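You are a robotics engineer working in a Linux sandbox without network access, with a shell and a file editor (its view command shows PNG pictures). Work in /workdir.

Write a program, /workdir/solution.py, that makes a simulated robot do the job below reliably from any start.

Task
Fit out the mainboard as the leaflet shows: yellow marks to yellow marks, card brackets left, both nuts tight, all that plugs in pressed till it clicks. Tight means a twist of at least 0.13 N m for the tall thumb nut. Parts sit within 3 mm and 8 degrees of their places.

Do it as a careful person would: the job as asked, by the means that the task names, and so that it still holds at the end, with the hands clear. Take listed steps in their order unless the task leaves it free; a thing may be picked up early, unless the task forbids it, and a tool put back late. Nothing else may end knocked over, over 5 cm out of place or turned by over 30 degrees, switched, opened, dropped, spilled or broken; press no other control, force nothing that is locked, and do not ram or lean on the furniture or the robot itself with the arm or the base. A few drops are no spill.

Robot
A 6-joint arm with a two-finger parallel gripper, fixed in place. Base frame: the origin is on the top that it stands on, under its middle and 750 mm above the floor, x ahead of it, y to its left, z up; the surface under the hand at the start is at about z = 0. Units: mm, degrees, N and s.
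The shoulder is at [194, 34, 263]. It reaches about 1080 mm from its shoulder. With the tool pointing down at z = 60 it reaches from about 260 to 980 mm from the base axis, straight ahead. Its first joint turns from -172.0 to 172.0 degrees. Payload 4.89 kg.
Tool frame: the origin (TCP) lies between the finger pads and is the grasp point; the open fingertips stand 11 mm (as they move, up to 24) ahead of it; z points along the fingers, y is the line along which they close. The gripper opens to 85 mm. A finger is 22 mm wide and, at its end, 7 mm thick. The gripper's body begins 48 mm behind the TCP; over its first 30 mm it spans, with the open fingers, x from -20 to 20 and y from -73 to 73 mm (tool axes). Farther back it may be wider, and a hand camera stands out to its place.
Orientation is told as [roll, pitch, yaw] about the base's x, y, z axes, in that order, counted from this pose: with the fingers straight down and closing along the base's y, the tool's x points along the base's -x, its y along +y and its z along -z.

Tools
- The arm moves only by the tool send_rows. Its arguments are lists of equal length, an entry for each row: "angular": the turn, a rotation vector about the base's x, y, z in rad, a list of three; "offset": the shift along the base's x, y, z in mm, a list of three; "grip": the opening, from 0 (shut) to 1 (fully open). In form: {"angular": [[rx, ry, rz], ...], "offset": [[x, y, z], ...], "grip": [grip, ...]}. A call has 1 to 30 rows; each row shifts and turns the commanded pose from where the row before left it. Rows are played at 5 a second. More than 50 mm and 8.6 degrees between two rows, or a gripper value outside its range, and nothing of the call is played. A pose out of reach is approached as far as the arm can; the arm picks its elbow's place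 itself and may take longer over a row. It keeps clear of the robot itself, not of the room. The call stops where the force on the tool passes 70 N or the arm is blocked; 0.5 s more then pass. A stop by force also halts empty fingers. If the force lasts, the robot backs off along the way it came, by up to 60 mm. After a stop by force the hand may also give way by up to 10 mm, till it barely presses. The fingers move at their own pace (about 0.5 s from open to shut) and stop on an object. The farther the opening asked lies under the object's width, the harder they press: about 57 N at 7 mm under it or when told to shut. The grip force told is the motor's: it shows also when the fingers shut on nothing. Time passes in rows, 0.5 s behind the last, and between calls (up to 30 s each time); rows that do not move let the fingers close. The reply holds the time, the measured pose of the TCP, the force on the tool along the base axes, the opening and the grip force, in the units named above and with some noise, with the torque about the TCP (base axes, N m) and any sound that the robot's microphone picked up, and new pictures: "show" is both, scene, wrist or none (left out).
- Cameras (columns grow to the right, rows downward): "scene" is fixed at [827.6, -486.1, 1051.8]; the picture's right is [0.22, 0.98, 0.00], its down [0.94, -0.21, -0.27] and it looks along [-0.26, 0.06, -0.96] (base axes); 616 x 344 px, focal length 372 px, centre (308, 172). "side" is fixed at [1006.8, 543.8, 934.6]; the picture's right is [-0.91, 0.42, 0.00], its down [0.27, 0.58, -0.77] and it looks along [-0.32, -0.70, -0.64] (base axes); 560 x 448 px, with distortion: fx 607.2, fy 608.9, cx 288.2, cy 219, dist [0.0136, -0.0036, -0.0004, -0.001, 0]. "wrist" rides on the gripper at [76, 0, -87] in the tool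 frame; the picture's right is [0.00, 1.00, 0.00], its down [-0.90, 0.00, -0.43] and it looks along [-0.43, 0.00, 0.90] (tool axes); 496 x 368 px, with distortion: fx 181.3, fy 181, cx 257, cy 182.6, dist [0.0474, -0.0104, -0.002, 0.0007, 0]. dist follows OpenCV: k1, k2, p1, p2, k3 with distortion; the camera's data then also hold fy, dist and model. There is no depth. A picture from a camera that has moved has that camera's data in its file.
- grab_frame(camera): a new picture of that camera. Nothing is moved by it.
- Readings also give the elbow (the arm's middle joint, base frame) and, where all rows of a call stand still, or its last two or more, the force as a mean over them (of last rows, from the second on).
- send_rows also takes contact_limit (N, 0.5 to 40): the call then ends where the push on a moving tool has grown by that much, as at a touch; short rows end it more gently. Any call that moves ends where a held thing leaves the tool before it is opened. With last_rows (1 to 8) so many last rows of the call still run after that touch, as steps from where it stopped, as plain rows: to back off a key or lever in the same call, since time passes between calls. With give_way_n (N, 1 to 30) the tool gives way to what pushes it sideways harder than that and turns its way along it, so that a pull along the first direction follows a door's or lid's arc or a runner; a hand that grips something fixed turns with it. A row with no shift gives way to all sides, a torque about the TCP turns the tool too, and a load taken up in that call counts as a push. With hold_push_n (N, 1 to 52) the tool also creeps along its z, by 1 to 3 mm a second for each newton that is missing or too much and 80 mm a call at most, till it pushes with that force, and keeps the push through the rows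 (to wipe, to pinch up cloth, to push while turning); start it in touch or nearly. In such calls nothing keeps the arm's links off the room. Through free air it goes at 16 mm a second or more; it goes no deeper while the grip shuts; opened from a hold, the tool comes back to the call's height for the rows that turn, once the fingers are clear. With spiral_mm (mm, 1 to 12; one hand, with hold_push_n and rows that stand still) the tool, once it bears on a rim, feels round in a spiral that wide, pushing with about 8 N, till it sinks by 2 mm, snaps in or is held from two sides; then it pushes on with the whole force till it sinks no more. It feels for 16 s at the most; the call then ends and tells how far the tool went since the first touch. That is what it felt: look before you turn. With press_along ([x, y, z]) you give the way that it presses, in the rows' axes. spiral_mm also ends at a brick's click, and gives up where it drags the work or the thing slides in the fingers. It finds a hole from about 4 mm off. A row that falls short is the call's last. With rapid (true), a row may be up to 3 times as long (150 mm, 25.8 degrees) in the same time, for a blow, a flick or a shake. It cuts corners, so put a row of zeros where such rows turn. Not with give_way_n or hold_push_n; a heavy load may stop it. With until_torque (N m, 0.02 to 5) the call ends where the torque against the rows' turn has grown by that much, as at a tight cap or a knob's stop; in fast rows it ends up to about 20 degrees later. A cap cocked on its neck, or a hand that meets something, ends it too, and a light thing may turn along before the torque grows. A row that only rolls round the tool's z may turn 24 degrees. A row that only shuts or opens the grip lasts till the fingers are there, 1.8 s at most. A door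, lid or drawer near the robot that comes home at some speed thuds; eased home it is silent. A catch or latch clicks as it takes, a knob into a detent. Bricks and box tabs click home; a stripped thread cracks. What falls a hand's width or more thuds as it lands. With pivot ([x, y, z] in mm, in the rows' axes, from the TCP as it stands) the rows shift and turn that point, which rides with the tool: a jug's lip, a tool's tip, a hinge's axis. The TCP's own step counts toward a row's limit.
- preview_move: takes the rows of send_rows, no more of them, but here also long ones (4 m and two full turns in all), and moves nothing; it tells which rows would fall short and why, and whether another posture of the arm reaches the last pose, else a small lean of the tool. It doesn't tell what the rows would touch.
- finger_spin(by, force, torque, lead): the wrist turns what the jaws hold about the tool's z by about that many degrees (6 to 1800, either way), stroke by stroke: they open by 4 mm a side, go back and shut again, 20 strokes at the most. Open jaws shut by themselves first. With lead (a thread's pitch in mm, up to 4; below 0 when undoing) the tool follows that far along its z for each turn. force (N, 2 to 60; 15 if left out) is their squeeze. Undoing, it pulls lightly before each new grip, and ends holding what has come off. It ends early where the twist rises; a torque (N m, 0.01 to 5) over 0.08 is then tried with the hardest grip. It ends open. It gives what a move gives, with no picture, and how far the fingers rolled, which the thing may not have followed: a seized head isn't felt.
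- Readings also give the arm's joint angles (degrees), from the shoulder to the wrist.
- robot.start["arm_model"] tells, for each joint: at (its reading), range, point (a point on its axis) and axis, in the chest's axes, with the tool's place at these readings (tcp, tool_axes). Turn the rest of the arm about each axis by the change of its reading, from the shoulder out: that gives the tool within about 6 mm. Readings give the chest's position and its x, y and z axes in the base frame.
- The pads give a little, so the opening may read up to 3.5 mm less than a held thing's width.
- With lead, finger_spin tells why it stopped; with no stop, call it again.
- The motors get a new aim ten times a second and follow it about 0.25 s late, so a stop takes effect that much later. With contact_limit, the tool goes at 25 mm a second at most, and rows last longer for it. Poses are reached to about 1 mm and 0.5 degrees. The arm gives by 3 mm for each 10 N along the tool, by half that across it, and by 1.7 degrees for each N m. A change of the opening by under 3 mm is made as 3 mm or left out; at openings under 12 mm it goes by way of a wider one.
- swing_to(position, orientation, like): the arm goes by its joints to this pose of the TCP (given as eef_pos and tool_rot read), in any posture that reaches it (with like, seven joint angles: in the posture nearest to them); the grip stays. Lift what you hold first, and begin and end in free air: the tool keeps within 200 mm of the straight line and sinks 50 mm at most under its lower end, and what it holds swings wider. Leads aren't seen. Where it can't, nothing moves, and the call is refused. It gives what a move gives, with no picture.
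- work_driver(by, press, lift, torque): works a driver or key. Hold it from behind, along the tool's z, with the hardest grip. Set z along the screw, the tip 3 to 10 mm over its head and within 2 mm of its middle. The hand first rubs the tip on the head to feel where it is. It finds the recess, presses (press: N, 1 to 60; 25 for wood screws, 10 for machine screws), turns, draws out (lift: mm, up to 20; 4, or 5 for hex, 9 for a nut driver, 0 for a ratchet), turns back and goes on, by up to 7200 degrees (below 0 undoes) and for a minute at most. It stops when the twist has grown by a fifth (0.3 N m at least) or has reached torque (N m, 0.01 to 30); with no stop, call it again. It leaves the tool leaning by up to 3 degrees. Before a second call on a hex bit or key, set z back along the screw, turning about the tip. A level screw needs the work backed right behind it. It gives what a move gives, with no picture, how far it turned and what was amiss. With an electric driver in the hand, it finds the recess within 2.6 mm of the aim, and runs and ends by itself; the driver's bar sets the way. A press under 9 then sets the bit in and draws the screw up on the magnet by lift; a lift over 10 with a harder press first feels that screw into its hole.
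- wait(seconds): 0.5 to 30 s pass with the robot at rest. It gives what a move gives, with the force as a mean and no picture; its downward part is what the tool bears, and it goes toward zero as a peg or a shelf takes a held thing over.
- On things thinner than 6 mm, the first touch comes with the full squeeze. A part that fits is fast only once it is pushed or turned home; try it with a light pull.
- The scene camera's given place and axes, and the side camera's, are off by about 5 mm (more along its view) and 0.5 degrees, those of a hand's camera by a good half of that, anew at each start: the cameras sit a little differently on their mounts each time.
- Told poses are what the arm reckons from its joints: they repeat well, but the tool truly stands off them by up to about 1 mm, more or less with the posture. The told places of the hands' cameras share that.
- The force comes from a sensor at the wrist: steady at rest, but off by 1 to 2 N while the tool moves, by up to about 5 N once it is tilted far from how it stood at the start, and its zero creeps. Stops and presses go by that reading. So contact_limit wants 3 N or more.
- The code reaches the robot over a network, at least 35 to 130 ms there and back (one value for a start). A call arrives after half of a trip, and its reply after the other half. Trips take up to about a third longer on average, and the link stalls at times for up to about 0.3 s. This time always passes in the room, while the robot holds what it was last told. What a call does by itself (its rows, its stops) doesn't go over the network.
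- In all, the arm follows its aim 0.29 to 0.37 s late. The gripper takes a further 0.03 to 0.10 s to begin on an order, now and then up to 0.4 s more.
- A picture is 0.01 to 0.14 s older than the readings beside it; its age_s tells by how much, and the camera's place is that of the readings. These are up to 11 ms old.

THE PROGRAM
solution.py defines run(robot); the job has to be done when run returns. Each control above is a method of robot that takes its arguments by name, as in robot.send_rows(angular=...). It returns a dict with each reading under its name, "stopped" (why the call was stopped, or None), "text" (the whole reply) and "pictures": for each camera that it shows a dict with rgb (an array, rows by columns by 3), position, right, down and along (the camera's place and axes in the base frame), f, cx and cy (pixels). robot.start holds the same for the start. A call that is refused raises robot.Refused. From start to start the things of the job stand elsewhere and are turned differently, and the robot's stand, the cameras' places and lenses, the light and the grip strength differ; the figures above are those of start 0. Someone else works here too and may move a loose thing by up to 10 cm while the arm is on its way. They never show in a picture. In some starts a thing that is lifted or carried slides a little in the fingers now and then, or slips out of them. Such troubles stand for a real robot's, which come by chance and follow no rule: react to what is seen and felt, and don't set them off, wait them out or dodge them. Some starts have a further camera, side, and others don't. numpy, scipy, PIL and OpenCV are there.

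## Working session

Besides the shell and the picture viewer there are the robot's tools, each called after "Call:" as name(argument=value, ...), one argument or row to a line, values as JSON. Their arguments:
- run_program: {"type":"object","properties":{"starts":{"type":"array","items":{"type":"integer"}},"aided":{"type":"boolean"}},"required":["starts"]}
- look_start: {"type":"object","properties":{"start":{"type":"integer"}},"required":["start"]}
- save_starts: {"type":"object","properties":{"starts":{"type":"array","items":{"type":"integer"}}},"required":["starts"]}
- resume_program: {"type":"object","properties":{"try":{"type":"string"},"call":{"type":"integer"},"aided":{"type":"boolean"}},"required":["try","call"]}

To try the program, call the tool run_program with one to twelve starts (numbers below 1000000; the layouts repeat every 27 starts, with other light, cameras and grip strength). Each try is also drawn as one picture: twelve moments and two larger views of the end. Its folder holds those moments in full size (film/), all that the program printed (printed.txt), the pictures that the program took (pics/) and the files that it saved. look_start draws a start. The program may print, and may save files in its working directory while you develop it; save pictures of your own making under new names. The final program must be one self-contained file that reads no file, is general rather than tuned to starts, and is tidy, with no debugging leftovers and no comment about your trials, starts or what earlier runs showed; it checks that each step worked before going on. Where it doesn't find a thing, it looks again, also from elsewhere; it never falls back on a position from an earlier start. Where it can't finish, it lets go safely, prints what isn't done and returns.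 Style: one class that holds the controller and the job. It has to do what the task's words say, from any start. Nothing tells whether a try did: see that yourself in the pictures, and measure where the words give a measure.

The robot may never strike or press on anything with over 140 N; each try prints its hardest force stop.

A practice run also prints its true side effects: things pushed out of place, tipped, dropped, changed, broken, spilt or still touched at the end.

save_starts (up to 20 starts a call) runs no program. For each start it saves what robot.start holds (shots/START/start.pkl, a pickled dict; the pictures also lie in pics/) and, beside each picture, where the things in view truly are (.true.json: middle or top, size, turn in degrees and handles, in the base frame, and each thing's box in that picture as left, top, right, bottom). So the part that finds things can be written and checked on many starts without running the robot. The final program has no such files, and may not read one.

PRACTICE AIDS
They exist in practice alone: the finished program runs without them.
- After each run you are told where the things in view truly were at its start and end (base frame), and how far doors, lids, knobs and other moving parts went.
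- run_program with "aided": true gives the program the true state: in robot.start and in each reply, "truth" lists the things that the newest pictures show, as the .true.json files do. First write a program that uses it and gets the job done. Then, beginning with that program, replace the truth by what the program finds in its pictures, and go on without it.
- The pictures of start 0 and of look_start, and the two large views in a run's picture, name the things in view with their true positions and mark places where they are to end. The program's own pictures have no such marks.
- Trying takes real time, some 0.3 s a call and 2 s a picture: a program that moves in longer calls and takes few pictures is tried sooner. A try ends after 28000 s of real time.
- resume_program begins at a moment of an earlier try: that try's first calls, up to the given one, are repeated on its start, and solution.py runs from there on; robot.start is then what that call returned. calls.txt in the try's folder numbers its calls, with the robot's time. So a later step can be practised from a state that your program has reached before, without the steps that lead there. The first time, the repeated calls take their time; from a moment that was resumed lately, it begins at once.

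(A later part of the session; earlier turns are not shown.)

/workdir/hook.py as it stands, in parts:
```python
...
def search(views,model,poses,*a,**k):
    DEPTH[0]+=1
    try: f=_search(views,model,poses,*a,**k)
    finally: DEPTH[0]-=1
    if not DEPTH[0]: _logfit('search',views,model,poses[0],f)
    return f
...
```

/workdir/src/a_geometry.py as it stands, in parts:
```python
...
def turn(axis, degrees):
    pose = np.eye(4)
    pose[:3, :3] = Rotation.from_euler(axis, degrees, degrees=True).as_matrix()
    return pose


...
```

```bash
cd /workdir; cat > lg.py <<'E'
"lg.py RUNGLOB PATTERN [level]: compact log of the sections whose title matches; level 0 key lines, 1 with fits, 2 all"
import sys,re,glob
lev=int(sys.argv[3]) if len(sys.argv)>3 else 1; lim=int(sys.argv[4]) if len(sys.argv)>4 else 10**6
def short(l):
    l=re.sub(r"""\{?,? ?"joints allow a turn[^\]]*\]\}?""",'',l); l=re.sub(r"\{?'mean force': \[[^\]]*\],?",'',l)
    l=re.sub(r"stopped in row (\d+): the force on the tool changed.*?got",r'TOUCH',l); l=re.sub(r"stopped in row \d+: it sank and bears.*?measured one",'SANK',l)
    l=re.sub(r"; the commanded pose.*?(measured one|tool got)",'',l); l=l.replace("'contact_limit'",'cl').replace("'hold_push_n'",'push').replace("'spiral_mm'",'sp').replace('-> None','').replace("'heard'",'HEARD')
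    l=re.sub(r' T \[[^\]]*\]','',l); l=re.sub(r'(\d\.\d)\d+(?=[ ,\]}])',r'\1',l) if 'score' not in l else re.sub(r'\[[^\]v]*,[^\]]*,[^\]]*,[^\]]*,[^\]]*,[^\]]*\]',lambda m:re.sub(r'(\d\.\d)\d+',r'\1',m.group(0)),l)
    l=re.sub(r'^\[(\d+) \d+s\]',r'\1',l); l=re.sub(r' +',' ',l).replace(', ',',').replace('[ ','[').replace(' ]',']').replace('score ','s').replace('merit ','m').replace('seen ','n').replace('search ','#')
    return l.rstrip()
for f in sorted(glob.glob(f'/workdir/runs/{sys.argv[1]}/log.txt')):
    on=sys.argv[2]=='start'; print('#####',f.split('/')[-2]); n=0
    for l in open(f):
        if '=====' in l: on=re.search(sys.argv[2],l.split('=====')[1]) is not None; n=0
        if not on: continue
        if lev<2 and (re.search(r'\]\s+\{\} -> None',l) and 'heard' not in l or 'STATE' in l or '> insert' in l or re.search(r'fit \d+ board',l) or '< pick' in l or '> mount_part' in l or ("{'contact_limit': 6} -> None" in l)): continue
        if lev<1 and re.search(r'\]\s+(search|fit) \d',l): continue
        n+=1
        if n<=lim: print(short(l)[:200])
E
python lg.py '013*' 'processor|frame|sink|fan|cooler' 0
```

```text
##### 013_start1
45 ===== processor
45 > pick processor at [-329. -108.7 20.] lean 0 tilt 15 area 14.5
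53 < line_up REL [-0.2 -0.0 5.2] [0.2 0. 0.1]
54 {cl: 4} -> TOUCH REL [-0.1 -0.2 1.7] [0.1 0. 0.1] F [0.0,-0.4,0.5] w 37.6 ,'stopped in row 4': "the force on the tool changed by as much as was asked"}
55 {push: 8.5,sp: 3} -> SANK REL [-0.9 0.6 2.1] [-0.5 -0.7 -1.8] F [0.7,-0.6,0.6] w 37.6 'the tool went since the first touch': [-0.7,1.2,0.4],'stopped in row 5': 'it sank and bears again,or is held f
59 < line_up REL [0.1 0.3 5.0] [0.1 -0. 0.1]
60 {cl: 4} -> TOUCH REL [-0.0 0.6 1.9] [0.1 -0. 0.1] F [0.1,-0.3,0.2] w 37.6 ,'stopped in row 4': "the force on the tool changed by as much as was asked"}
61 {push: 8.6,sp: 4} -> SANK REL [-0.5 -0.2 2.3] [-0.5 -0.6 -0.9] F [1.1,-0.5,0.2] w 37.6 'the tool went since the first touch': [-1.0,-0.4,0.5],'stopped in row 5': 'it sank and bears again,or is held
65 < line_up REL [0. 0.2 5.0] [0.1 0.2 0.2]
66 {cl: 4} -> TOUCH REL [-0.2 0.2 1.6] [0.1 0.2 0.2] F [0.0,-0.2,0.1] w 37.6 ,'stopped in row 5': "the force on the tool changed by as much as was asked"}
67 {push: 8.4,sp: 4} -> SANK REL [-0.8 -0.3 2.2] [-0.2 -0.8 -0.2] F [0.9,-0.8,0.6] w 37.6 'the tool went since the first touch': [-0.9,-0.4,0.4],'stopped in row 5': 'it sank and bears again,or is held
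68 SETBACK it would not go in
68 > let_go held processor w 37.6
69 > set_down at [-155. 25. 2.5] lean 0 w 37.6
72 {cl: 3.5} REL [-73.8 -189.9 -18.0] [0.2 -0. -117.7] F [0.0,2.1,1.6] w 37.6
72 > release REL [-73.8 -189.9 -18.0] [0.2 -0. -117.7] w 37.6
74 > inspect processor at [-154.8 25. 3.6] lean 0 known True
77 < inspect True lean 1 TRUE-EST [-0.1 -0.3 0.6] tilt 0 yaw 150.0 (est 150)
77 > pick processor at [-154.2 25.2 1.6] lean 1 tilt 1 area 22.0
84 < line_up REL [0.2 -0.0 4.6] [-0.1 0.1 0.3]
85 {cl: 4} -> TOUCH REL [0.2 -0.0 -0.7] [-0.1 0.1 0.3] F [0.0,0.1,1.2] w 37.6 ,'stopped in row 5': "the force on the tool changed by as much as was asked"}
85 > release REL [0.2 -0.0 -0.7] [-0.1 0.1 0.3] w 37.6
88 < sits True clicked False TRUE-EST [-0.1 -0.6 0.5] tilt 0 yaw -92.0 (est -92)
194 ===== socket frame
194 > pick socket frame at [-270. -108.7 21.3] lean 1 tilt 1 area 110.0
201 < line_up REL [0.0 -0.1 10.0] [0.2 0.1 0.2]
202 {cl: 4} -> TOUCH REL [0.3 -0.2 -0.0] [-0. -0.1 0.2] F [-0.6,0.2,0.7] w 56.4 ,'stopped in row 7': "the force on the tool changed by as much as was asked"}
202 > release REL [0.3 -0.2 -0.0] [-0. -0.1 0.2] w 56.4
205 < sits True clicked False TRUE-EST [-0.1 -0.6 0.3] tilt 0 yaw -92.0 (est -92)
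205 ===== heat sink
205 > pick heat sink at [-89.9 -178.9 15.6] lean 0 tilt 0 area 374.0
206 > inspect heat sink at [-89.9 -178.9 15.6] lean 0 known False
209 < inspect False
209 SETBACK it is not where it was
209 > let_go held None w 85.2
210 > find_again heat sink
214 > inspect heat sink at [-59.8 -180.1 15.8] lean 0 known False
217 < inspect True lean 0 TRUE-EST [-0.4 -0.9 0.8] tilt 0 yaw -180.0 (est 0)
217 > pick heat sink at [-59.8 -180.2 15.5] lean 0 tilt 0 area 374.0
221 {} -> stopped in row 3: the held thing left the tool [732.2,-459.6,75.2] F [-0.5,0.4,0.0] w 47.2 ,'stopped in row 3': 'the held thing left the tool'}
221 SETBACK stopped in row 3: the held thing left the tool
221 > let_go held heat sink w 47.2
223 > find_again heat sink
227 > inspect heat sink at [-60. -180.8 15.6] lean 0 known False
230 < inspect True lean 0 TRUE-EST [0.1 -0.6 0.5] tilt 0 yaw 180.0 (est -180)
230 > pick heat sink at [-60. -180.7 15.8] lean 0 tilt 0 area 374.0
237 < line_up REL [0.0 0.1 17.0] [0.1 -0.2 -0.1]
238 {cl: 4} -> TOUCH REL [0.2 -0.0 -0.0] [-0.1 -0.3 -0.1] F [-0.6,0.4,0.7] w 56.0 ,'stopped in row 11': "the force on the tool changed by as much as was asked"}
238 > release REL [0.2 -0.0 -0.0] [-0.1 -0.3 -0.1] w 56.0
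241 < sits True clicked False TRUE-EST [-0.1 -0.6 0.4] tilt 0 yaw -92.0 (est -92)
327 ===== fan
327 > pick fan at [49.9 -179.1 9.6] lean 1 tilt 1 area 286.0
333 < line_up REL [-0.2 -0.3 9.4] [-0.3 -0.1 -0.]
334 {cl: 4} -> TOUCH REL [0.1 -0.5 5.7] [-0.4 0. -0.] F [-0.5,-0.2,1.0] w 59.5 ,'stopped in row 5': "the force on the tool changed by as much as was asked"}
335 {push: 8.9,sp: 3} -> SANK REL [0.1 -1.1 0.1] [0. -0.1 -0.1] F [-0.2,0.2,1.9] w 59.5 'the tool went since the first touch': [-0.3,0.0,-3.8],HEARD: 'snap','stopped in row 5': 'it sank and bears agai
335 > release REL [0.1 -1.1 0.1] [0. -0.1 -0.1] w 59.5
338 < sits True clicked True
719 ===== chipset cooler
719 > pick chipset cooler at [422.8 121.9 8.4] lean 0 tilt 5 area 199.75
728 < line_up REL [0.9 -1.3 6.7] [-0. -0. 0.3]
729 {cl: 4} -> TOUCH REL [1.1 -0.8 3.8] [-0.1 -0.1 0.3] F [-0.8,0.2,1.0] w 30.0 ,'stopped in row 5': "the force on the tool changed by as much as was asked"}
730 {push: 9.0,sp: 3} -> SANK REL [0.5 -0.6 3.9] [-0.2 -0.9 -0.1] F [0.1,0.5,0.8] w 30.0 'the tool went since the first touch': [-1.1,0.3,0.2],'stopped in row 5': 'it sank and bears again,or is held f
735 < line_up REL [0.8 -0.6 6.6] [-0.2 -0.1 0.]
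736 {cl: 4} -> TOUCH REL [0.4 -0.8 3.2] [-0.2 -0.1 0.] F [-1.3,-0.2,0.7] w 30.0 ,'stopped in row 4': "the force on the tool changed by as much as was asked"}
737 {push: 8.7,sp: 4} -> SANK REL [-0.2 -0.9 3.5] [0.4 -0.7 -0.] F [0.0,1.8,1.3] w 30.0 'the tool went since the first touch': [-1.1,-0.6,0.2],'stopped in row 5': 'it sank and bears again,or is held f
742 < line_up REL [0.3 -0.6 7.2] [0. -0.1 0.]
743 {cl: 4} -> TOUCH REL [0.2 -0.6 3.5] [0. 0. 0.] F [-1.1,0.1,1.3] w 30.0 ,'stopped in row 5': "the force on the tool changed by as much as was asked"}
744 {push: 8.3,sp: 4} -> SANK REL [-0.4 -0.7 3.2] [-0.2 -0.7 0.2] F [-0.6,0.8,1.3] w 30.0 'the tool went since the first touch': [-1.1,0.2,0.2],'stopped in row 5': 'it sank and bears again,or is held 
745 SETBACK it would not go in
745 > let_go held chipset cooler w 30.0
746 > set_down at [-150. 85. -0.] lean 0 w 30.0
749 {cl: 3.5} -> TOUCH REL [-17.4 -127.8 -14.7] [-0. 0. 2.3] F [-0.7,-0.5,1.0] w 30.0 ,'stopped in row 4': "the force on the tool changed by as much as was asked"}
749 > release REL [-17.4 -127.8 -14.7] [-0. 0. 2.3] w 30.0
751 > inspect chipset cooler at [-150.4 84.8 10.] lean 0 known True
754 < inspect True lean 0
754 > pick chipset cooler at [-150.2 84.2 8.5] lean 0 tilt 5 area 199.75
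761 < line_up REL [0.5 -0.2 7.2] [-0.1 0.2 0.]
762 {cl: 4} -> TOUCH REL [0.6 -0.3 1.9] [-0.1 0.2 0.] F [-0.7,0.4,0.6] w 30.0 ,'stopped in row 5': "the force on the tool changed by as much as was asked"}
763 {push: 30.1} REL [1.1 -0.9 1.4] [-0.3 0.2 -0.1] F [-4.5,5.3,29.0] w 30.0
764 > release REL [0.9 -0.9 1.6] [-0.2 -0. 0.] w 30.0
766 > press_home seat z 22.4 top+tip 62.30
768 {cl: 4} -> TOUCH [485.1,-421.9,64.8] F [-1.0,-0.1,1.1] w 0.0 ,'stopped in row 10': "the force on the tool changed by as much as was asked"}
769 {push: 25.4} [485.2,-422.1,64.5] F [-2.8,7.4,24.9] w 0.0
771 {push: 50.4} [485.0,-421.9,63.4] F [-7.3,14.0,49.6] w 0.0 HEARD: 'snap'}
774 < sits True clicked True
##### 013_start10
45 ===== processor
45 > pick processor at [-329.1 -115.2 20.8] lean 3 tilt 12 area 14.5
53 < line_up REL [0.4 -0.2 5.6] [-0.3 0.3 -0.3]
54 {cl: 4} -> TOUCH REL [0.6 -0.2 -0.2] [-0.3 0.3 -0.3] F [-0.5,-0.1,0.0] w 37.6 ,'stopped in row 5': "the force on the tool changed by as much as was asked"}
54 > release REL [0.6 -0.2 -0.2] [-0.3 0.3 -0.3] w 37.6
57 > inspect processor at [-0.3 55.8 21.5] lean 0 known True
60 < inspect True lean 2 TRUE-EST [-0.3 -0.4 -0.2] tilt 4 yaw 90.0 (est 90)
60 < sits False clicked False TRUE-EST [-0.3 -0.4 -0.2] tilt 4 yaw 90.0 (est 90)
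60 SETBACK it is not home
60 > let_go held None w 84.7
61 > pick processor at [-0.3 53.1 23.1] lean 2 tilt 2 area 33.0
68 < line_up REL [0.1 -0.0 4.8] [-0.2 0.3 0.1]
69 {cl: 4} -> TOUCH REL [0.2 -0.6 2.9] [-0.2 0.3 0.1] F [1.0,1.2,0.4] w 37.6 ,'stopped in row 4': "the force on the tool changed by as much as was asked"}
70 {push: 8.5,sp: 3} -> SANK REL [-0.3 0.3 0.5] [-0.7 -0.3 -0.5] F [2.0,0.9,0.1] w 37.6 'the tool went since the first touch': [-1.2,1.1,-2.2],'stopped in row 5': 'it sank and bears again,or is held f
70 > release REL [-0.3 0.3 0.5] [-0.7 -0.3 -0.5] w 37.6
73 < sits True clicked False TRUE-EST [-0.5 0.3 0.2] tilt 0 yaw 90.0 (est 90)
96 ===== socket frame
96 > pick socket frame at [-270. -115.1 21.5] lean 0 tilt 0 area 110.0
102 < line_up REL [-0.0 -0.1 10.1] [0.2 0.3 0.]
103 {cl: 4} -> TOUCH REL [0.0 -0.2 -0.1] [0.2 0.4 0.] F [-0.4,0.7,0.2] w 56.3 ,'stopped in row 8': "the force on the tool changed by as much as was asked"}
103 > release REL [0.0 -0.2 -0.1] [0.2 0.4 0.] w 56.3
106 < sits True clicked False TRUE-EST [-0.5 -0.7 -0.] tilt 0 yaw 90.0 (est 90)
106 ===== heat sink
106 > pick heat sink at [-73.1 -202. 16.] lean 1 tilt 1 area 374.0
115 < line_up REL [0.2 -0.1 16.6] [0.1 -0.1 0.3]
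116 {cl: 4} -> TOUCH REL [0.1 0.0 -0.6] [0.1 -0.1 0.3] F [-0.3,0.4,-2.2] w 56.1 ,'stopped in row 11': "the force on the tool changed by as much as was asked"}
116 > release REL [0.1 0.0 -0.6] [0.1 -0.1 0.3] w 56.1
119 < sits True clicked False TRUE-EST [-0.5 -0.7 0.1] tilt 0 yaw 91.0 (est 90)
158 ===== fan
158 > pick fan at [50.2 -184.8 10.] lean 1 tilt 1 area 286.0
167 < line_up REL [-0.1 0.4 8.6] [-0.3 0.1 -0.]
168 {cl: 4} -> TOUCH REL [-0.6 0.4 6.2] [-0.2 0.1 -0.] F [0.3,0.3,0.8] w 59.6 ,'stopped in row 4': "the force on the tool changed by as much as was asked"}
169 {push: 8.4,sp: 3} -> SANK REL [-3.5 -0.3 0.3] [0.8 0.9 0.7] F [-0.3,0.2,0.0] w 59.6 'the tool went since the first touch': [-2.7,-0.8,-5.2],'stopped in row 5': 'it sank and bears again,or is held 
170 {push: 29.4} REL [-3.0 -0.6 0.0] [0.7 0.8 0.9] F [-5.1,6.4,26.8] w 59.6
171 > release REL [-3.1 -0.6 0.0] [0.7 0.7 0.9] w 59.6
173 > press_home seat z 56.0 top+tip 99.95
175 {cl: 4} -> TOUCH [490.4,-400.1,100.8] F [0.2,0.5,0.5] w 0.0 ,'stopped in row 12': "the force on the tool changed by as much as was asked"}
176 {push: 23.6} [490.4,-400.2,100.7] F [-3.9,6.0,22.3] w 0.0
178 {push: 48.6} [490.5,-400.3,100.6] F [-8.8,12.6,48.9] w 0.0
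181 > inspect fan at [0.4 56.2 60.2] lean 0 known True
184 < inspect True lean 1
184 < sits False clicked False
184 SETBACK it is not home
184 > let_go held None w 85.1
185 > pick fan at [-0.5 59. 60.1] lean 1 tilt 1 area 286.0
192 < line_up REL [-0.2 0.4 8.7] [0. -0. -0.]
193 {cl: 4} -> TOUCH REL [0.1 -0.3 5.6] [0. -0. -0.] F [0.7,0.1,-0.2] w 59.6 ,'stopped in row 4': "the force on the tool changed by as much as was asked"}
194 {push: 8.4,sp: 3} -> SANK REL [2.4 0.0 -0.1] [0.1 0.2 1.3] F [0.3,0.0,-0.4] w 59.6 'the tool went since the first touch': [2.7,0.1,-5.2],'stopped in row 5': 'it sank and bears again,or is held fro
195 {push: 29.4} REL [3.2 -0.4 -0.5] [0.1 -0. 1.1] F [-2.0,8.6,32.3] w 59.6
196 > release REL [2.7 -0.3 -0.6] [0.1 -0.1 1.1] w 59.6
198 > press_home seat z 56.0 top+tip 99.95
200 {cl: 4} -> TOUCH [490.8,-399.6,100.8] F [0.3,0.1,0.2] w 0.0 ,'stopped in row 12': "the force on the tool changed by as much as was asked"}
201 {push: 24.2} [490.8,-399.7,100.6] F [-2.3,6.2,25.8] w 0.0
203 {push: 49.2} [490.8,-399.9,100.5] F [-6.4,11.7,48.8] w 0.0
206 > inspect fan at [0.2 56.4 59.9] lean 0 known True
209 < inspect True lean 1
209 < sits False clicked False
209 SETBACK it is not home
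209 > let_go held None w 85.1
210 > pick fan at [-0.5 53.6 60.] lean 1 tilt 1 area 286.0
219 < line_up REL [0.2 0.0 9.3] [-0.4 0. 0.4]
220 {cl: 4} -> TOUCH REL [-0.0 -0.2 5.5] [-0.4 0. 0.4] F [0.0,0.2,1.2] w 59.6 ,'stopped in row 5': "the force on the tool changed by as much as was asked"}
221 {push: 9.0,sp: 3} -> SANK REL [-2.0 -0.7 0.1] [-0.1 0.5 0.4] F [0.0,0.5,-0.2] w 59.6 'the tool went since the first touch': [-1.9,-0.5,-5.6],'stopped in row 5': 'it sank and bears again,or is held
222 {push: 30.0} REL [-1.5 -0.8 -0.3] [0.1 0.4 0.6] F [-5.1,7.9,29.7] w 59.6
223 > release REL [-1.4 -0.7 -0.5] [0.1 0.5 0.6] w 59.6
225 > press_home seat z 56.0 top+tip 99.95
227 {cl: 4} -> TOUCH [490.7,-399.8,100.8] F [0.4,0.2,0.5] w 0.0 ,'stopped in row 12': "the force on the tool changed by as much as was asked"}
228 {push: 24.8} [490.8,-399.9,100.7] F [-4.3,6.4,24.5] w 0.0
230 {push: 49.8} [490.9,-400.1,100.6] F [-5.6,10.9,49.2] w 0.0
232 {} [490.5,-399.7,129.6] F [0.9,0.1,-0.2] w 0.0 ,HEARD: 'snap'}
233 > inspect fan at [0.3 56. 60.3] lean 0 known True
236 < inspect True lean 1
236 < sits True clicked True
390 ===== chipset cooler
390 > pick chipset cooler at [394.6 -175.2 8.8] lean 0 tilt 0 area 220.0
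399 < line_up REL [0.4 -0.4 6.7] [0.1 -0.3 -0.1]
400 {cl: 4} -> TOUCH REL [0.3 -0.5 2.1] [0.2 -0.3 -0.1] F [0.9,0.5,0.3] w 29.9 ,'stopped in row 5': "the force on the tool changed by as much as was asked"}
401 {push: 29.3} REL [0.1 -0.7 0.7] [0.2 -0.3 -0.1] F [-4.5,6.1,28.6] w 29.9 HEARD: 'snap'}
402 > release REL [0.1 -0.7 0.8] [0.2 -0.3 -0.1] w 29.9
405 < sits True clicked True
##### 013_start16
45 ===== processor
45 > pick processor at [-329.1 -115.1 20.] lean 1 tilt 26 area 9.5
53 < line_up REL [1.0 -0.1 5.0] [0.2 -0.1 0.1]
54 {cl: 4} -> TOUCH REL [1.2 -0.1 2.1] [0.2 -0.1 0.1] F [-0.7,-1.3,0.1] w 37.4 ,'stopped in row 4': "the force on the tool changed by as much as was asked"}
55 {push: 7.8,sp: 3} REL [2.3 0.2 1.7] [-0.7 -0.4 -0.9] F [-3.5,-9.0,8.3] w 37.4 'the tool went since the first touch': [1.2,1.1,-0.2]}
59 < line_up REL [0.5 0.1 4.7] [-0.1 -0.2 -0.1]
60 {cl: 4} -> TOUCH REL [0.5 0.2 1.3] [-0.1 -0.2 -0.1] F [0.0,-0.7,-0.2] w 37.4 ,'stopped in row 4': "the force on the tool changed by as much as was asked"}
60 > release REL [0.5 0.2 1.3] [-0.1 -0.2 -0.1] w 37.4
63 < sits True clicked False TRUE-EST [-0.3 0.6 0.2] tilt 0 yaw 90.0 (est 90)
92 ===== socket frame
92 > pick socket frame at [-270.1 -115. 21.5] lean 1 tilt 9 area 69.0
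99 < line_up REL [0.1 -0.0 10.2] [-0.1 -0.2 -0.1]
100 {cl: 4} -> TOUCH REL [0.4 -0.3 0.1] [-0.1 -0.2 -0.1] F [-0.4,0.0,-0.1] w 56.6 ,'stopped in row 8': "the force on the tool changed by as much as was asked"}
100 > release REL [0.4 -0.3 0.1] [-0.1 -0.2 -0.1] w 56.6
103 < sits True clicked False TRUE-EST [-0.3 0.6 -0.] tilt 0 yaw -90.0 (est -90)
103 ===== heat sink
103 > pick heat sink at [-90.2 -185.3 15.6] lean 0 tilt 0 area 374.0
109 < line_up REL [-0.0 0.1 17.1] [-0.1 -0.2 0.2]
110 {cl: 4} -> TOUCH REL [0.4 0.0 0.4] [-0.1 -0.2 0.2] F [-0.2,-0.3,-1.7] w 56.2 ,'stopped in row 11': "the force on the tool changed by as much as was asked"}
110 > release REL [0.4 0.0 0.4] [-0.1 -0.2 0.2] w 56.2
113 < sits True clicked False TRUE-EST [-0.3 0.6 0.1] tilt 0 yaw 90.0 (est 90)
166 ===== fan
166 > pick fan at [49.7 -185.4 9.5] lean 1 tilt 1 area 286.0
172 < line_up REL [0.0 0.3 8.8] [-0. -0.5 0.1]
173 {cl: 4} -> TOUCH REL [-0.0 0.5 6.3] [-0.1 0.2 0.1] F [0.1,0.8,-0.2] w 59.7 ,'stopped in row 4': "the force on the tool changed by as much as was asked"}
174 {push: 8.3,sp: 3} -> SANK REL [-1.5 1. -0.4] [-0. 0.1 0.1] F [0.0,0.5,0.1] w 59.7 'the tool went since the first touch': [-1.8,0.4,-5.3],'stopped in row 5': 'it sank and bears again,or is held fro
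175 {push: 29.3} REL [-0.5 0.3 -0.7] [-0. -0.1 0.2] F [-3.9,6.7,32.2] w 59.7 HEARD: 'snap'}
176 > release REL [-0.5 0.4 -0.7] [-0. -0.1 0.2] w 59.7
179 < sits True clicked True
322 ===== chipset cooler
322 > pick chipset cooler at [428.9 -120.2 8.9] lean 0 tilt 0 area 220.0
330 < line_up REL [1.0 -0.5 6.9] [0.2 -0. -0.]
331 {cl: 4} -> TOUCH REL [1.3 -0.4 2.3] [0.2 -0. -0.] F [0.3,0.3,0.6] w 30.0 ,'stopped in row 5': "the force on the tool changed by as much as was asked"}
332 {push: 29.6} REL [1.0 -0.2 0.7] [0.1 0.1 -0.] F [-8.0,6.4,29.5] w 30.0 HEARD: 'snap'}
333 > release REL [1.1 -0.2 0.8] [0.1 -0. -0.] w 30.0
336 < sits True clicked True
##### 013_start17
48 ===== processor
48 > pick processor at [-329.2 -115.4 20.1] lean 1 tilt 14 area 14.5
54 < line_up REL [0.3 0.5 5.8] [-0.1 0.1 -0.]
55 {cl: 4} -> TOUCH REL [-0.1 0.2 1.1] [-0.1 0.1 -0.] F [-1.7,-1.2,-0.6] w 37.6 ,'stopped in row 5': "the force on the tool changed by as much as was asked"}
55 > release REL [-0.1 0.2 1.1] [-0.1 0.1 -0.] w 37.6
58 < sits True clicked False TRUE-EST [-0.1 0.9 -0.1] tilt 0 yaw 90.0 (est 90)
100 ===== socket frame
100 > pick socket frame at [-270.1 -115. 21.3] lean 0 tilt 0 area 110.0
109 < line_up REL [-0.3 1.0 10.2] [-0.1 0. 0.]
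110 {cl: 4} -> TOUCH REL [-0.0 0.1 0.1] [-0.2 0.1 0.] F [0.1,-0.5,0.4] w 56.4 ,'stopped in row 8': "the force on the tool changed by as much as was asked"}
110 > release REL [-0.0 0.1 0.1] [-0.2 0.1 0.] w 56.4
113 < sits True clicked False TRUE-EST [-0.1 0.9 -0.3] tilt 0 yaw 90.0 (est 90)
113 ===== heat sink
113 > pick heat sink at [-67.2 -211.1 15.8] lean 1 tilt 1 area 374.0
119 < line_up REL [0.1 -0.2 16.1] [0.1 -0.1 -0.]
120 {cl: 4} -> TOUCH REL [0.0 -0.0 0.1] [0.1 -0.1 -0.] F [-0.3,-0.1,-1.6] w 56.0 ,'stopped in row 11': "the force on the tool changed by as much as was asked"}
120 > release REL [0.0 -0.0 0.1] [0.1 -0.1 -0.] w 56.0
123 < sits True clicked False TRUE-EST [-0.1 0.9 -0.2] tilt 0 yaw -90.0 (est 90)
176 ===== fan
176 > pick fan at [50.1 -185. 10.1] lean 0 tilt 0 area 286.0
182 < line_up REL [-0.2 0.5 9.0] [-0.1 0.1 -0.1]
183 {cl: 4} -> TOUCH REL [-0.3 0.9 7.2] [-0.1 0.1 -0.1] F [0.0,-0.7,-0.6] w 59.6 ,'stopped in row 4': "the force on the tool changed by as much as was asked"}
184 {push: 8.6,sp: 3} -> SANK REL [0.8 1.0 3.5] [-0.8 0. -0.4] F [0.7,-3.0,-0.5] w 59.6 'the tool went since the first touch': [0.6,0.3,-1.4],'stopped in row 5': 'it sank and bears again,or is held fr
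185 {push: 29.6} REL [1.4 0.8 -0.0] [-0.4 -0.3 -0.3] F [-1.7,3.7,27.4] w 59.6
186 > release REL [1.3 0.6 -0.0] [-0.6 -0.2 -0.3] w 59.6
187 {} [441.3,-449.7,83.3] F [0.1,-1.0,-0.2] w 68.4 HEARD: 'snap'}
189 > inspect fan at [-0. 56.1 60.] lean 0 known True
192 < inspect True lean 0
192 < sits True clicked True
316 ===== chipset cooler
316 > pick chipset cooler at [426.5 52.8 8.7] lean 1 tilt 1 area 220.0
323 < line_up REL [0.3 0.5 6.9] [-0. -0.1 -0.2]
324 {cl: 4} -> TOUCH REL [0.4 0.5 2.0] [-0. -0.1 -0.2] F [0.2,-1.6,0.2] w 30.0 ,'stopped in row 5': "the force on the tool changed by as much as was asked"}
325 {push: 28.8} REL [0.4 0.3 0.8] [-0. -0.2 -0.2] F [-6.5,5.5,28.1] w 30.0 HEARD: 'snap'}
326 > release REL [0.4 0.3 0.8] [-0. -0.2 -0.2] w 30.0
329 < sits True clicked True
```

```bash
cd /workdir; python - <<'E'
s=open('lg.py').read()
s=s.replace("def short(l):\n","def short(l):\n    l=re.sub(r\"\"\",? ?'stopped in row \\d+': .*$\"\"\",'',l.rstrip()); l=re.sub(r\"'the tool went since the first touch': \\[[^\\]]*\\],?\",'',l)\n")
s=s.replace("    return l.rstrip()","    l=l.replace('{cl: 4} -> TOUCH','touch').replace('REL ','').replace('known True','K').replace('known False','').replace('TRUE-EST','TE').replace('-0.0','0').replace('-0. ','0 ').replace('0.0','0').replace('clicked','cl')\n    return l.rstrip(' ,}')")
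s=s.replace("or '< pick' in l","or '< pick' in l or '> release' in l or '> let_go' in l")
open('lg.py','w').write(s)
E
python lg.py '013*' 'nut' 0 45
```

```text
##### 013_start1
241 ===== thumb nut
241 > pick thumb nut at [315.4 -209.9 10.] lean 89 tilt 41 area 106.25
242 > inspect thumb nut at [315.4 -209.9 10.] lean 89
245 < inspect True lean 90
245 SETBACK it is not where it was
246 > pick thumb nut at [315.5 -210. 10.5] lean 90 tilt 42 area 107.5
247 > inspect thumb nut at [315.5 -210. 10.5] lean 90
250 < inspect True lean 91
250 SETBACK it is not where it was
251 > pick thumb nut at [315.3 -210.1 10.3] lean 91 tilt 43 area 106.25
252 > inspect thumb nut at [315.3 -210.1 10.3] lean 91
255 < inspect True lean 90
255 SETBACK it is not where it was
256 > pick thumb nut at [315.5 -210.1 10.7] lean 90 tilt 42 area 108.0
257 > inspect thumb nut at [315.5 -210.1 10.7] lean 90
260 < inspect True lean 90
260 SETBACK it is not where it was
260 SETBACK the thumb nut could not be fitted: it is not where it was
261 ===== thumb nut
261 > pick thumb nut at [239. -166.1 17.9] lean 90 tilt 44 area 109.75
265 > set_down at [355. -160. 0.] lean 0 w 21.6
269 {cl: 3.5} [699.0,-47.9,50.7] F [-1.5,-1.5,-0.3] w 21.6
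271 > inspect thumb nut at [355.1 -160.2 19.] lean 0 K
274 < inspect True lean 0
274 > pick thumb nut at [354.3 -155.4 20.2] lean 0 tilt 0 area 105.0
282 < line_up [0.1 -0.3 15.3] [-0.2 -0.3 -0.]
283 touch [-0.4 0.4 15.3] [-0.2 -0.4 -0.] F [-0.3,-0.4,1.0] w 21.6
289 < line_up [-0.1 -1.1 9.7] [-0.4 0.1 -0.]
290 touch [-0.3 -1.0 5.0] [-0.5 0 -0.] F [-1.1,0.7,0.6] w 21.6
291 finger_spin {'by': 1800,'force': 15,'torque': 0.2,'lead': 0.8} -> the grip shut on nothing [3.1 2.1 0.3] [-1.1 0.3 -0.2] F [-0.6,0.1,0.2] w 0 'fingers rolled': 540,'strokes': 4
291 clock: 699.7 | eef_pos: [546.1,-357.5,84.2] | tool_rot: [-1.1,0.9,-18.5] | wrist_force: [-0.6,0.1,0.2] | mean force: [-0.5,0,0.3] | ft_torque: [0,-0.1,0] | grip_width: 0 | grip_force: 40.4 | joint
292 finger_spin {'by': 1800,'force': 15,'torque': 0.2,'lead': 0.8} -> the jaws are shut,and hold nothing [3.1 2.1 0.3] [-1.1 0.3 -0.2] F [-0.5,0.1,0.5] w 0 'fingers rolled': 0,'strokes': 0
292 clock: 701.9 | eef_pos: [546.1,-357.5,84.2] | tool_rot: [-1.1,0.9,-18.5] | wrist_force: [-0.5,0.1,0.5] | mean force: [-0.4,0.1,0.3] | ft_torque: [0,0,0] | grip_width: 0 | grip_force: 40.4 | joint 
293 finger_spin {'by': 1800,'force': 15,'torque': 0.2,'lead': 0.8} -> the jaws are shut,and hold nothing [3.1 2.1 0.3] [-1.1 0.3 -0.2] F [-0.5,0.2,0.3] w 0 'fingers rolled': 0,'strokes': 0
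293 clock: 704.1 | eef_pos: [546.1,-357.5,84.2] | tool_rot: [-1.1,0.9,-18.5] | wrist_force: [-0.5,0.2,0.3] | mean force: [-0.5,0.1,0.3] | ft_torque: [0,0,0] | grip_width: 0 | grip_force: 40.2 | joint 
293 SETBACK it did not get tight
295 > find_again thumb nut
299 > inspect thumb nut at [69.4 -1.8 27.] lean 91
302 < inspect True lean 90
302 > pick thumb nut at [69.7 -1.8 26.7] lean 90 tilt 42 area 105.0
306 > set_down at [-155. 30. 0.] lean 0 w 20.8
310 {cl: 3.5} [-27.1 -191.6 -34.0] [0 -0.1 32.1] F [-0.1,1.6,1.3] w 20.8
312 > inspect thumb nut at [-154.6 30.2 19.1] lean 0 K
315 < inspect True lean 0
315 > pick thumb nut at [-154.6 26. 20.] lean 0 tilt 0 area 105.0
321 < line_up [0 -0.2 13.7] [-0.1 -0.1 -0.]
322 {cl: 4} [0.3 0.1 -4.1] [-0.1 -0.1 -0.] F [-0.4,0.7,0.5] w 20.8
323 finger_spin {'by': 1800,'force': 15,'torque': 0.2,'lead': 0.8} -> the grip shut on nothing [-0.1 3.7 -7.8] [2.3 -1. 9.5] F [-0.7,0,0.8] w 0 'fingers rolled': 170,'strokes': 2
323 clock: 789.5 | eef_pos: [546.5,-360.7,87.2] | tool_rot: [2.7,14.6,-19.7] | wrist_force: [-0.7,0,0.8] | mean force: [-0.6,0.2,0.8] | ft_torque: [0,-0.1,0] | grip_width: 0 | grip_force: 40.1 | joint
324 finger_spin {'by': 1800,'force': 15,'torque': 0.2,'lead': 0.8} -> the jaws are shut,and hold nothing [-0.1 3.7 -7.8] [2.3 -1. 9.5] F [-0.6,0.1,0.9] w 0 'fingers rolled': 0,'strokes': 0
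324 clock: 791.7 | eef_pos: [546.5,-360.7,87.2] | tool_rot: [2.7,14.6,-19.7] | wrist_force: [-0.6,0.1,0.9] | mean force: [-0.6,0.1,0.8] | ft_torque: [0,-0.1,0] | grip_width: 0 | grip_force: 40.3 | joi
325 finger_spin {'by': 1800,'force': 15,'torque': 0.2,'lead': 0.8} -> the jaws are shut,and hold nothing [-0.1 3.7 -7.8] [2.3 -1. 9.5] F [-0.7,0.4,0.7] w 0 'fingers rolled': 0,'strokes': 0
325 clock: 793.9 | eef_pos: [546.5,-360.7,87.2] | tool_rot: [2.7,14.6,-19.7] | wrist_force: [-0.7,0.4,0.7] | mean force: [-0.6,0.2,0.8] | ft_torque: [0,-0.1,0] | grip_width: 0 | grip_force: 40.6 | joi
325 SETBACK it did not get tight
325 SETBACK the thumb nut could not be fitted: it did not get tight
##### 013_start10
119 ===== thumb nut
119 > pick thumb nut at [240.1 -180.3 28.3] lean 0 tilt 0 area 105.0
125 < line_up [0 0.1 13.7] [-0.2 0.1 -0.2]
126 touch [0.2 0.1 4.3] [-0.2 0.1 -0.2] F [-0.5,1.0,-0.2] w 21.6
127 finger_spin {'by': 1800,'force': 15,'torque': 0.2,'lead': 0.8} [-1.6 0.5 2.7] [0.3 0.4 120.3] F [0.4,0.2,-0.6] w 31.7 'fingers rolled': 1140,'strokes': 7
127 clock: 367.1 | eef_pos: [541.6,-398.9,91.4] | tool_rot: [0.3,-0.6,155.0] | wrist_force: [0.4,0.2,-0.6] | mean force: [0.4,0.3,-0.6] | ft_torque: [0,0,0] | grip_width: 31.7 | grip_force: 0 | joint 
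128 finger_spin {'by': 1800,'force': 15,'torque': 0.2,'lead': 0.8} [-1.3 0.8 0.8] [0.8 -0.5 120.1] F [0.1,0.9,-0.1] w 31.7 'fingers rolled': 900,'strokes': 6
128 clock: 426.5 | eef_pos: [541.8,-399.2,89.4] | tool_rot: [-0.4,-0.9,154.8] | wrist_force: [0.1,0.9,-0.1] | mean force: [0.1,0.7,-0.2] | ft_torque: [-0.1,0,0] | grip_width: 31.7 | grip_force: 0.1 | 
129 finger_spin {'by': 1800,'force': 15,'torque': 0.2,'lead': 0.8} -> the twist at the wrist rose to the torque asked for [-0.6 0.1 0.4] [0.2 1. -128.4] F [-0.1,0.1,-0.7] w 31.2 'fingers rolled': 105.
129 clock: 449.4 | eef_pos: [542.1,-399.4,89.1] | tool_rot: [-0.2,0.5,-93.7] | wrist_force: [-0.1,0.1,-0.7] | mean force: [-0.3,0.1,-0.7] | ft_torque: [0,0,0] | grip_width: 31.2 | grip_force: 0 | join
132 < sits True cl False
132 ===== thumb nut
132 > pick thumb nut at [311.3 -168.7 9.9] lean 90 tilt 44 area 49.5
136 > set_down at [395. -95. 0.] lean 0 w 21.6
139 {cl: 3.5} -> TOUCH [635.7,-25.1,47.8] F [1.0,-0.2,3.5] w 21.6
141 > inspect thumb nut at [394.8 -95. 19.9] lean 0 K
144 < inspect True lean 0
144 > pick thumb nut at [394.3 -95.2 20.4] lean 0 tilt 0 area 105.0
151 < line_up [-0.1 0.7 13.6] [0.2 0 -0.2]
152 touch [-0.1 0.6 4.5] [0.2 0 -0.2] F [0.5,0.4,-0.7] w 21.1
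153 finger_spin {'by': 1800,'force': 15,'torque': 0.2,'lead': 0.8} [-0.3 0.1 1.] [-0.2 0.2 -70.] F [0.3,0.5,-1.1] w 31.7 'fingers rolled': 970,'strokes': 6
153 clock: 561.3 | eef_pos: [438.1,-399.1,89.8] | tool_rot: [0.1,-0.2,146.6] | wrist_force: [0.3,0.5,-1.1] | mean force: [0.1,0.3,-1.2] | ft_torque: [0,0,0] | grip_width: 31.7 | grip_force: 0 | joint 
154 finger_spin {'by': 1800,'force': 15,'torque': 0.2,'lead': 0.8} [1.4 -0.4 -2.4] [0.3 -0.2 -70.3] F [-0.5,0.1,-0.9] w 31.7 'fingers rolled': 900,'strokes': 6
154 clock: 620.9 | eef_pos: [439.5,-399.7,86.3] | tool_rot: [-0.3,0.2,146.3] | wrist_force: [-0.5,0.1,-0.9] | mean force: [-0.8,0.1,-0.8] | ft_torque: [0,0,0] | grip_width: 31.7 | grip_force: 0 | join
155 finger_spin {'by': 1800,'force': 15,'torque': 0.2,'lead': 0.8} -> the twist at the wrist rose to the torque asked for [0.1 1.3 -3.1] [0.6 -0.7 39.4] F [0.5,0.5,-0.5] w 31.2 'fingers rolled': 305.0
155 clock: 654.8 | eef_pos: [438.2,-399.1,85.6] | tool_rot: [0.2,0.9,-104.0] | wrist_force: [0.5,0.5,-0.5] | mean force: [0.5,0.5,-0.7] | ft_torque: [0,0,0] | grip_width: 31.2 | grip_force: 0.1 | join
158 < sits True cl False
##### 013_start16
113 ===== thumb nut
113 > pick thumb nut at [295.8 -216.6 10.1] lean 90 tilt 47 area 52.5
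117 > set_down at [360. -165. -0.] lean 0 w 21.4
121 {cl: 3.5} -> TOUCH [742.0,-44.3,52.2] F [0.5,1.5,2.1] w 21.4
123 > inspect thumb nut at [360.5 -164.8 19.3] lean 0 K
126 < inspect True lean 0
126 > pick thumb nut at [358.7 -161.6 20.6] lean 0 tilt 0 area 105.0
132 < line_up [0.3 -0.1 13.4] [-0.2 -0.1 0.1]
133 touch [0.2 0.1 4.5] [0 -0.1 0.1] F [-0.4,-0.1,0.1] w 21.4
134 finger_spin {'by': 1800,'force': 15,'torque': 0.2,'lead': 0.8} [-0.3 1.1 2.5] [0.8 0 170.2] F [-0.1,-0.2,-0.4] w 32.0 'fingers rolled': 1090,'strokes': 7
134 clock: 395.4 | eef_pos: [592.3,-399.8,91.2] | tool_rot: [0.2,-0.4,158.9] | wrist_force: [-0.1,-0.2,-0.4] | mean force: [0.1,0,-0.5] | ft_torque: [0,0,0] | grip_width: 32.0 | grip_force: 0 | joint 
135 finger_spin {'by': 1800,'force': 15,'torque': 0.2,'lead': 0.8} -> the twist at the wrist rose to the torque asked for [0 0.9 0.8] [-0.3 0. -129.8] F [-0.3,0.3,-0.7] w 32.0 'fingers rolled': 1025.0
135 clock: 472.6 | eef_pos: [592.6,-399.9,89.5] | tool_rot: [0,-0.1,-141.1] | wrist_force: [-0.3,0.3,-0.7] | mean force: [0,0.5,-0.4] | ft_torque: [0,0,0] | grip_width: 32.0 | grip_force: 0.1 | joint 
138 < sits True cl False
138 ===== thumb nut
138 > pick thumb nut at [216.8 -163.7 18.3] lean 90 tilt 45 area 105.5
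142 > set_down at [360. -165. -0.] lean 0 w 20.7
145 {cl: 3.5} -> TOUCH [747.2,-39.8,49.6] F [1.1,1.7,2.2] w 20.7
147 > inspect thumb nut at [359.9 -164.9 20.1] lean 0 K
150 < inspect True lean 0
150 > pick thumb nut at [359.6 -165.7 20.1] lean 0 tilt 0 area 105.0
159 < line_up [0.2 0 13.9] [0.1 -0.2 0.1]
160 touch [-0.2 0.3 4.3] [0.2 0 0.1] F [0.6,-0.2,-0.2] w 20.7
161 finger_spin {'by': 1800,'force': 15,'torque': 0.2,'lead': 0.8} [0.4 0.6 0.8] [0.9 -0.6 -59.9] F [-0.1,0.3,-0.2] w 31.6 'fingers rolled': 960,'strokes': 6
161 clock: 584.0 | eef_pos: [488.0,-400.1,89.5] | tool_rot: [-0.8,0.6,151.2] | wrist_force: [-0.1,0.3,-0.2] | mean force: [0,0,0] | ft_torque: [0,0,0] | grip_width: 31.6 | grip_force: 0.1 | joint angl
162 finger_spin {'by': 1800,'force': 15,'torque': 0.2,'lead': 0.8} [0 0.3 -0.2] [-0.1 -0.7 -60.1] F [-0.1,-0.3,-0.5] w 31.6 'fingers rolled': 900,'strokes': 6
162 clock: 644.8 | eef_pos: [487.9,-399.6,88.4] | tool_rot: [0.1,0.7,151.1] | wrist_force: [-0.1,-0.3,-0.5] | mean force: [0,0,-0.6] | ft_torque: [0,0,0] | grip_width: 31.6 | grip_force: 0.2 | joint a
163 finger_spin {'by': 1800,'force': 15,'torque': 0.2,'lead': 0.8} -> the twist at the wrist rose to the torque asked for [0.7 1.0 -1.4] [-0.2 -0.3 42.9] F [0.2,-0.2,0] w 31.6 'fingers rolled': 306.0,
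163 clock: 678.6 | eef_pos: [488.4,-399.6,87.2] | tool_rot: [0.4,0,-105.9] | wrist_force: [0.2,-0.2,0] | mean force: [0.1,0,-0.2] | ft_torque: [0,0,0] | grip_width: 31.6 | grip_force: 0.1 | joint angl
166 < sits True cl False
##### 013_start17
123 ===== thumb nut
123 > pick thumb nut at [310.1 -226.4 10.1] lean 90 tilt 42 area 106.5
127 > set_down at [380. -160. 0.] lean 0 w 20.8
131 {cl: 3.5} [641.7,-71.5,52.5] F [-0.7,-0.2,-0.4] w 20.8
133 > inspect thumb nut at [379.3 -160.7 19.2] lean 0 K
137 < inspect True lean 0
137 > pick thumb nut at [379.1 -155.8 20.2] lean 0 tilt 0 area 105.0
143 < line_up [0.2 0 14.0] [-0.2 0. -0.1]
144 touch [0.1 -0.1 4.4] [-0.2 0. -0.1] F [-0.5,-0.5,0] w 21.2
145 finger_spin {'by': 1800,'force': 15,'torque': 0.2,'lead': 0.8} [-1.2 0.7 1.6] [0.5 0.4 160.3] F [-0.6,-0.8,-0.4] w 31.6 'fingers rolled': 1100,'strokes': 7
145 clock: 424.6 | eef_pos: [491.9,-450.8,90.7] | tool_rot: [0.3,-0.2,152.6] | wrist_force: [-0.6,-0.8,-0.4] | mean force: [-0.2,-0.8,-0.4] | ft_torque: [0.1,0,0] | grip_width: 31.6 | grip_force: 0 | 
146 finger_spin {'by': 1800,'force': 15,'torque': 0.2,'lead': 0.8} [-1.4 1.9 -0.9] [0.6 -1.2 160.8] F [-0.1,-0.8,-0.4] w 31.6 'fingers rolled': 900,'strokes': 6
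146 clock: 484.0 | eef_pos: [491.6,-450.6,88.1] | tool_rot: [-0.8,-0.6,153.1] | wrist_force: [-0.1,-0.8,-0.4] | mean force: [-0.1,-0.6,-0.6] | ft_torque: [0.1,0,0] | grip_width: 31.6 | grip_force: 0.1
147 finger_spin {'by': 1800,'force': 15,'torque': 0.2,'lead': 0.8} -> the twist at the wrist rose to the torque asked for [-1.3 0.4 -1.4] [0.2 0.6 -130.1] F [0.1,-0.8,-1.3] w 31.6 'fingers rolled': 12
147 clock: 508.5 | eef_pos: [491.8,-450.5,87.6] | tool_rot: [-0.5,0.4,-137.8] | wrist_force: [0.1,-0.8,-1.3] | mean force: [0,-0.6,-1.0] | ft_torque: [0.1,0,0] | grip_width: 31.6 | grip_force: 0 | joi
150 < sits True cl False
150 ===== thumb nut
150 > pick thumb nut at [246.3 -219.4 10.5] lean 90 tilt 44 area 57.75
154 > set_down at [380. -160. 0.] lean 0 w 21.6
158 {cl: 3.5} [637.3,-75.9,52.8] F [-0.4,-0.7,-0.8] w 21.6
160 > inspect thumb nut at [380. -160.1 18.7] lean 0 K
163 < inspect True lean 0
163 > pick thumb nut at [378.5 -154.3 20.5] lean 0 tilt 0 area 105.0
169 < line_up [0.1 0.6 13.1] [-0.1 0 -0.4]
170 touch [-0.2 0.4 4.8] [-0.1 0 -0.4] F [-0.5,-0.5,-0.7] w 21.6
171 finger_spin {'by': 1800,'force': 15,'torque': 0.2,'lead': 0.8} [-0.6 1.0 1.9] [0.5 -0.8 160.1] F [0.2,-0.1,-0.6] w 32.0 'fingers rolled': 1100,'strokes': 7
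171 clock: 626.3 | eef_pos: [387.9,-450.4,91.0] | tool_rot: [-0.3,0,145.2] | wrist_force: [0.2,-0.1,-0.6] | mean force: [0,-0.4,-0.6] | ft_torque: [0,0,0] | grip_width: 32.0 | grip_force: 0 | joint an
172 finger_spin {'by': 1800,'force': 15,'torque': 0.2,'lead': 0.8} [-0.2 0.7 0.2] [-0.3 0.2 160.4] F [0.3,-0.7,-0.7] w 32.0 'fingers rolled': 900,'strokes': 6
172 clock: 686.3 | eef_pos: [387.9,-450,89.3] | tool_rot: [0.1,0.8,145.5] | wrist_force: [0.3,-0.7,-0.7] | mean force: [0.2,-0.6,-0.8] | ft_torque: [0.1,0,0] | grip_width: 32.0 | grip_force: 0.1 | joi
173 finger_spin {'by': 1800,'force': 15,'torque': 0.2,'lead': 0.8} -> the twist at the wrist rose to the torque asked for [-0.4 0.5 -0.1] [0. -0.5 -132.9] F [-0.1,-0.8,-0.6] w 31.6 'fingers rolled': 1
173 clock: 710.5 | eef_pos: [387.7,-449.9,88.9] | tool_rot: [0.4,0.5,-147.8] | wrist_force: [-0.1,-0.8,-0.6] | mean force: [0,-0.9,-0.4] | ft_torque: [0.1,0,0] | grip_width: 31.6 | grip_force: 0.1 | j
176 < sits True cl False
```

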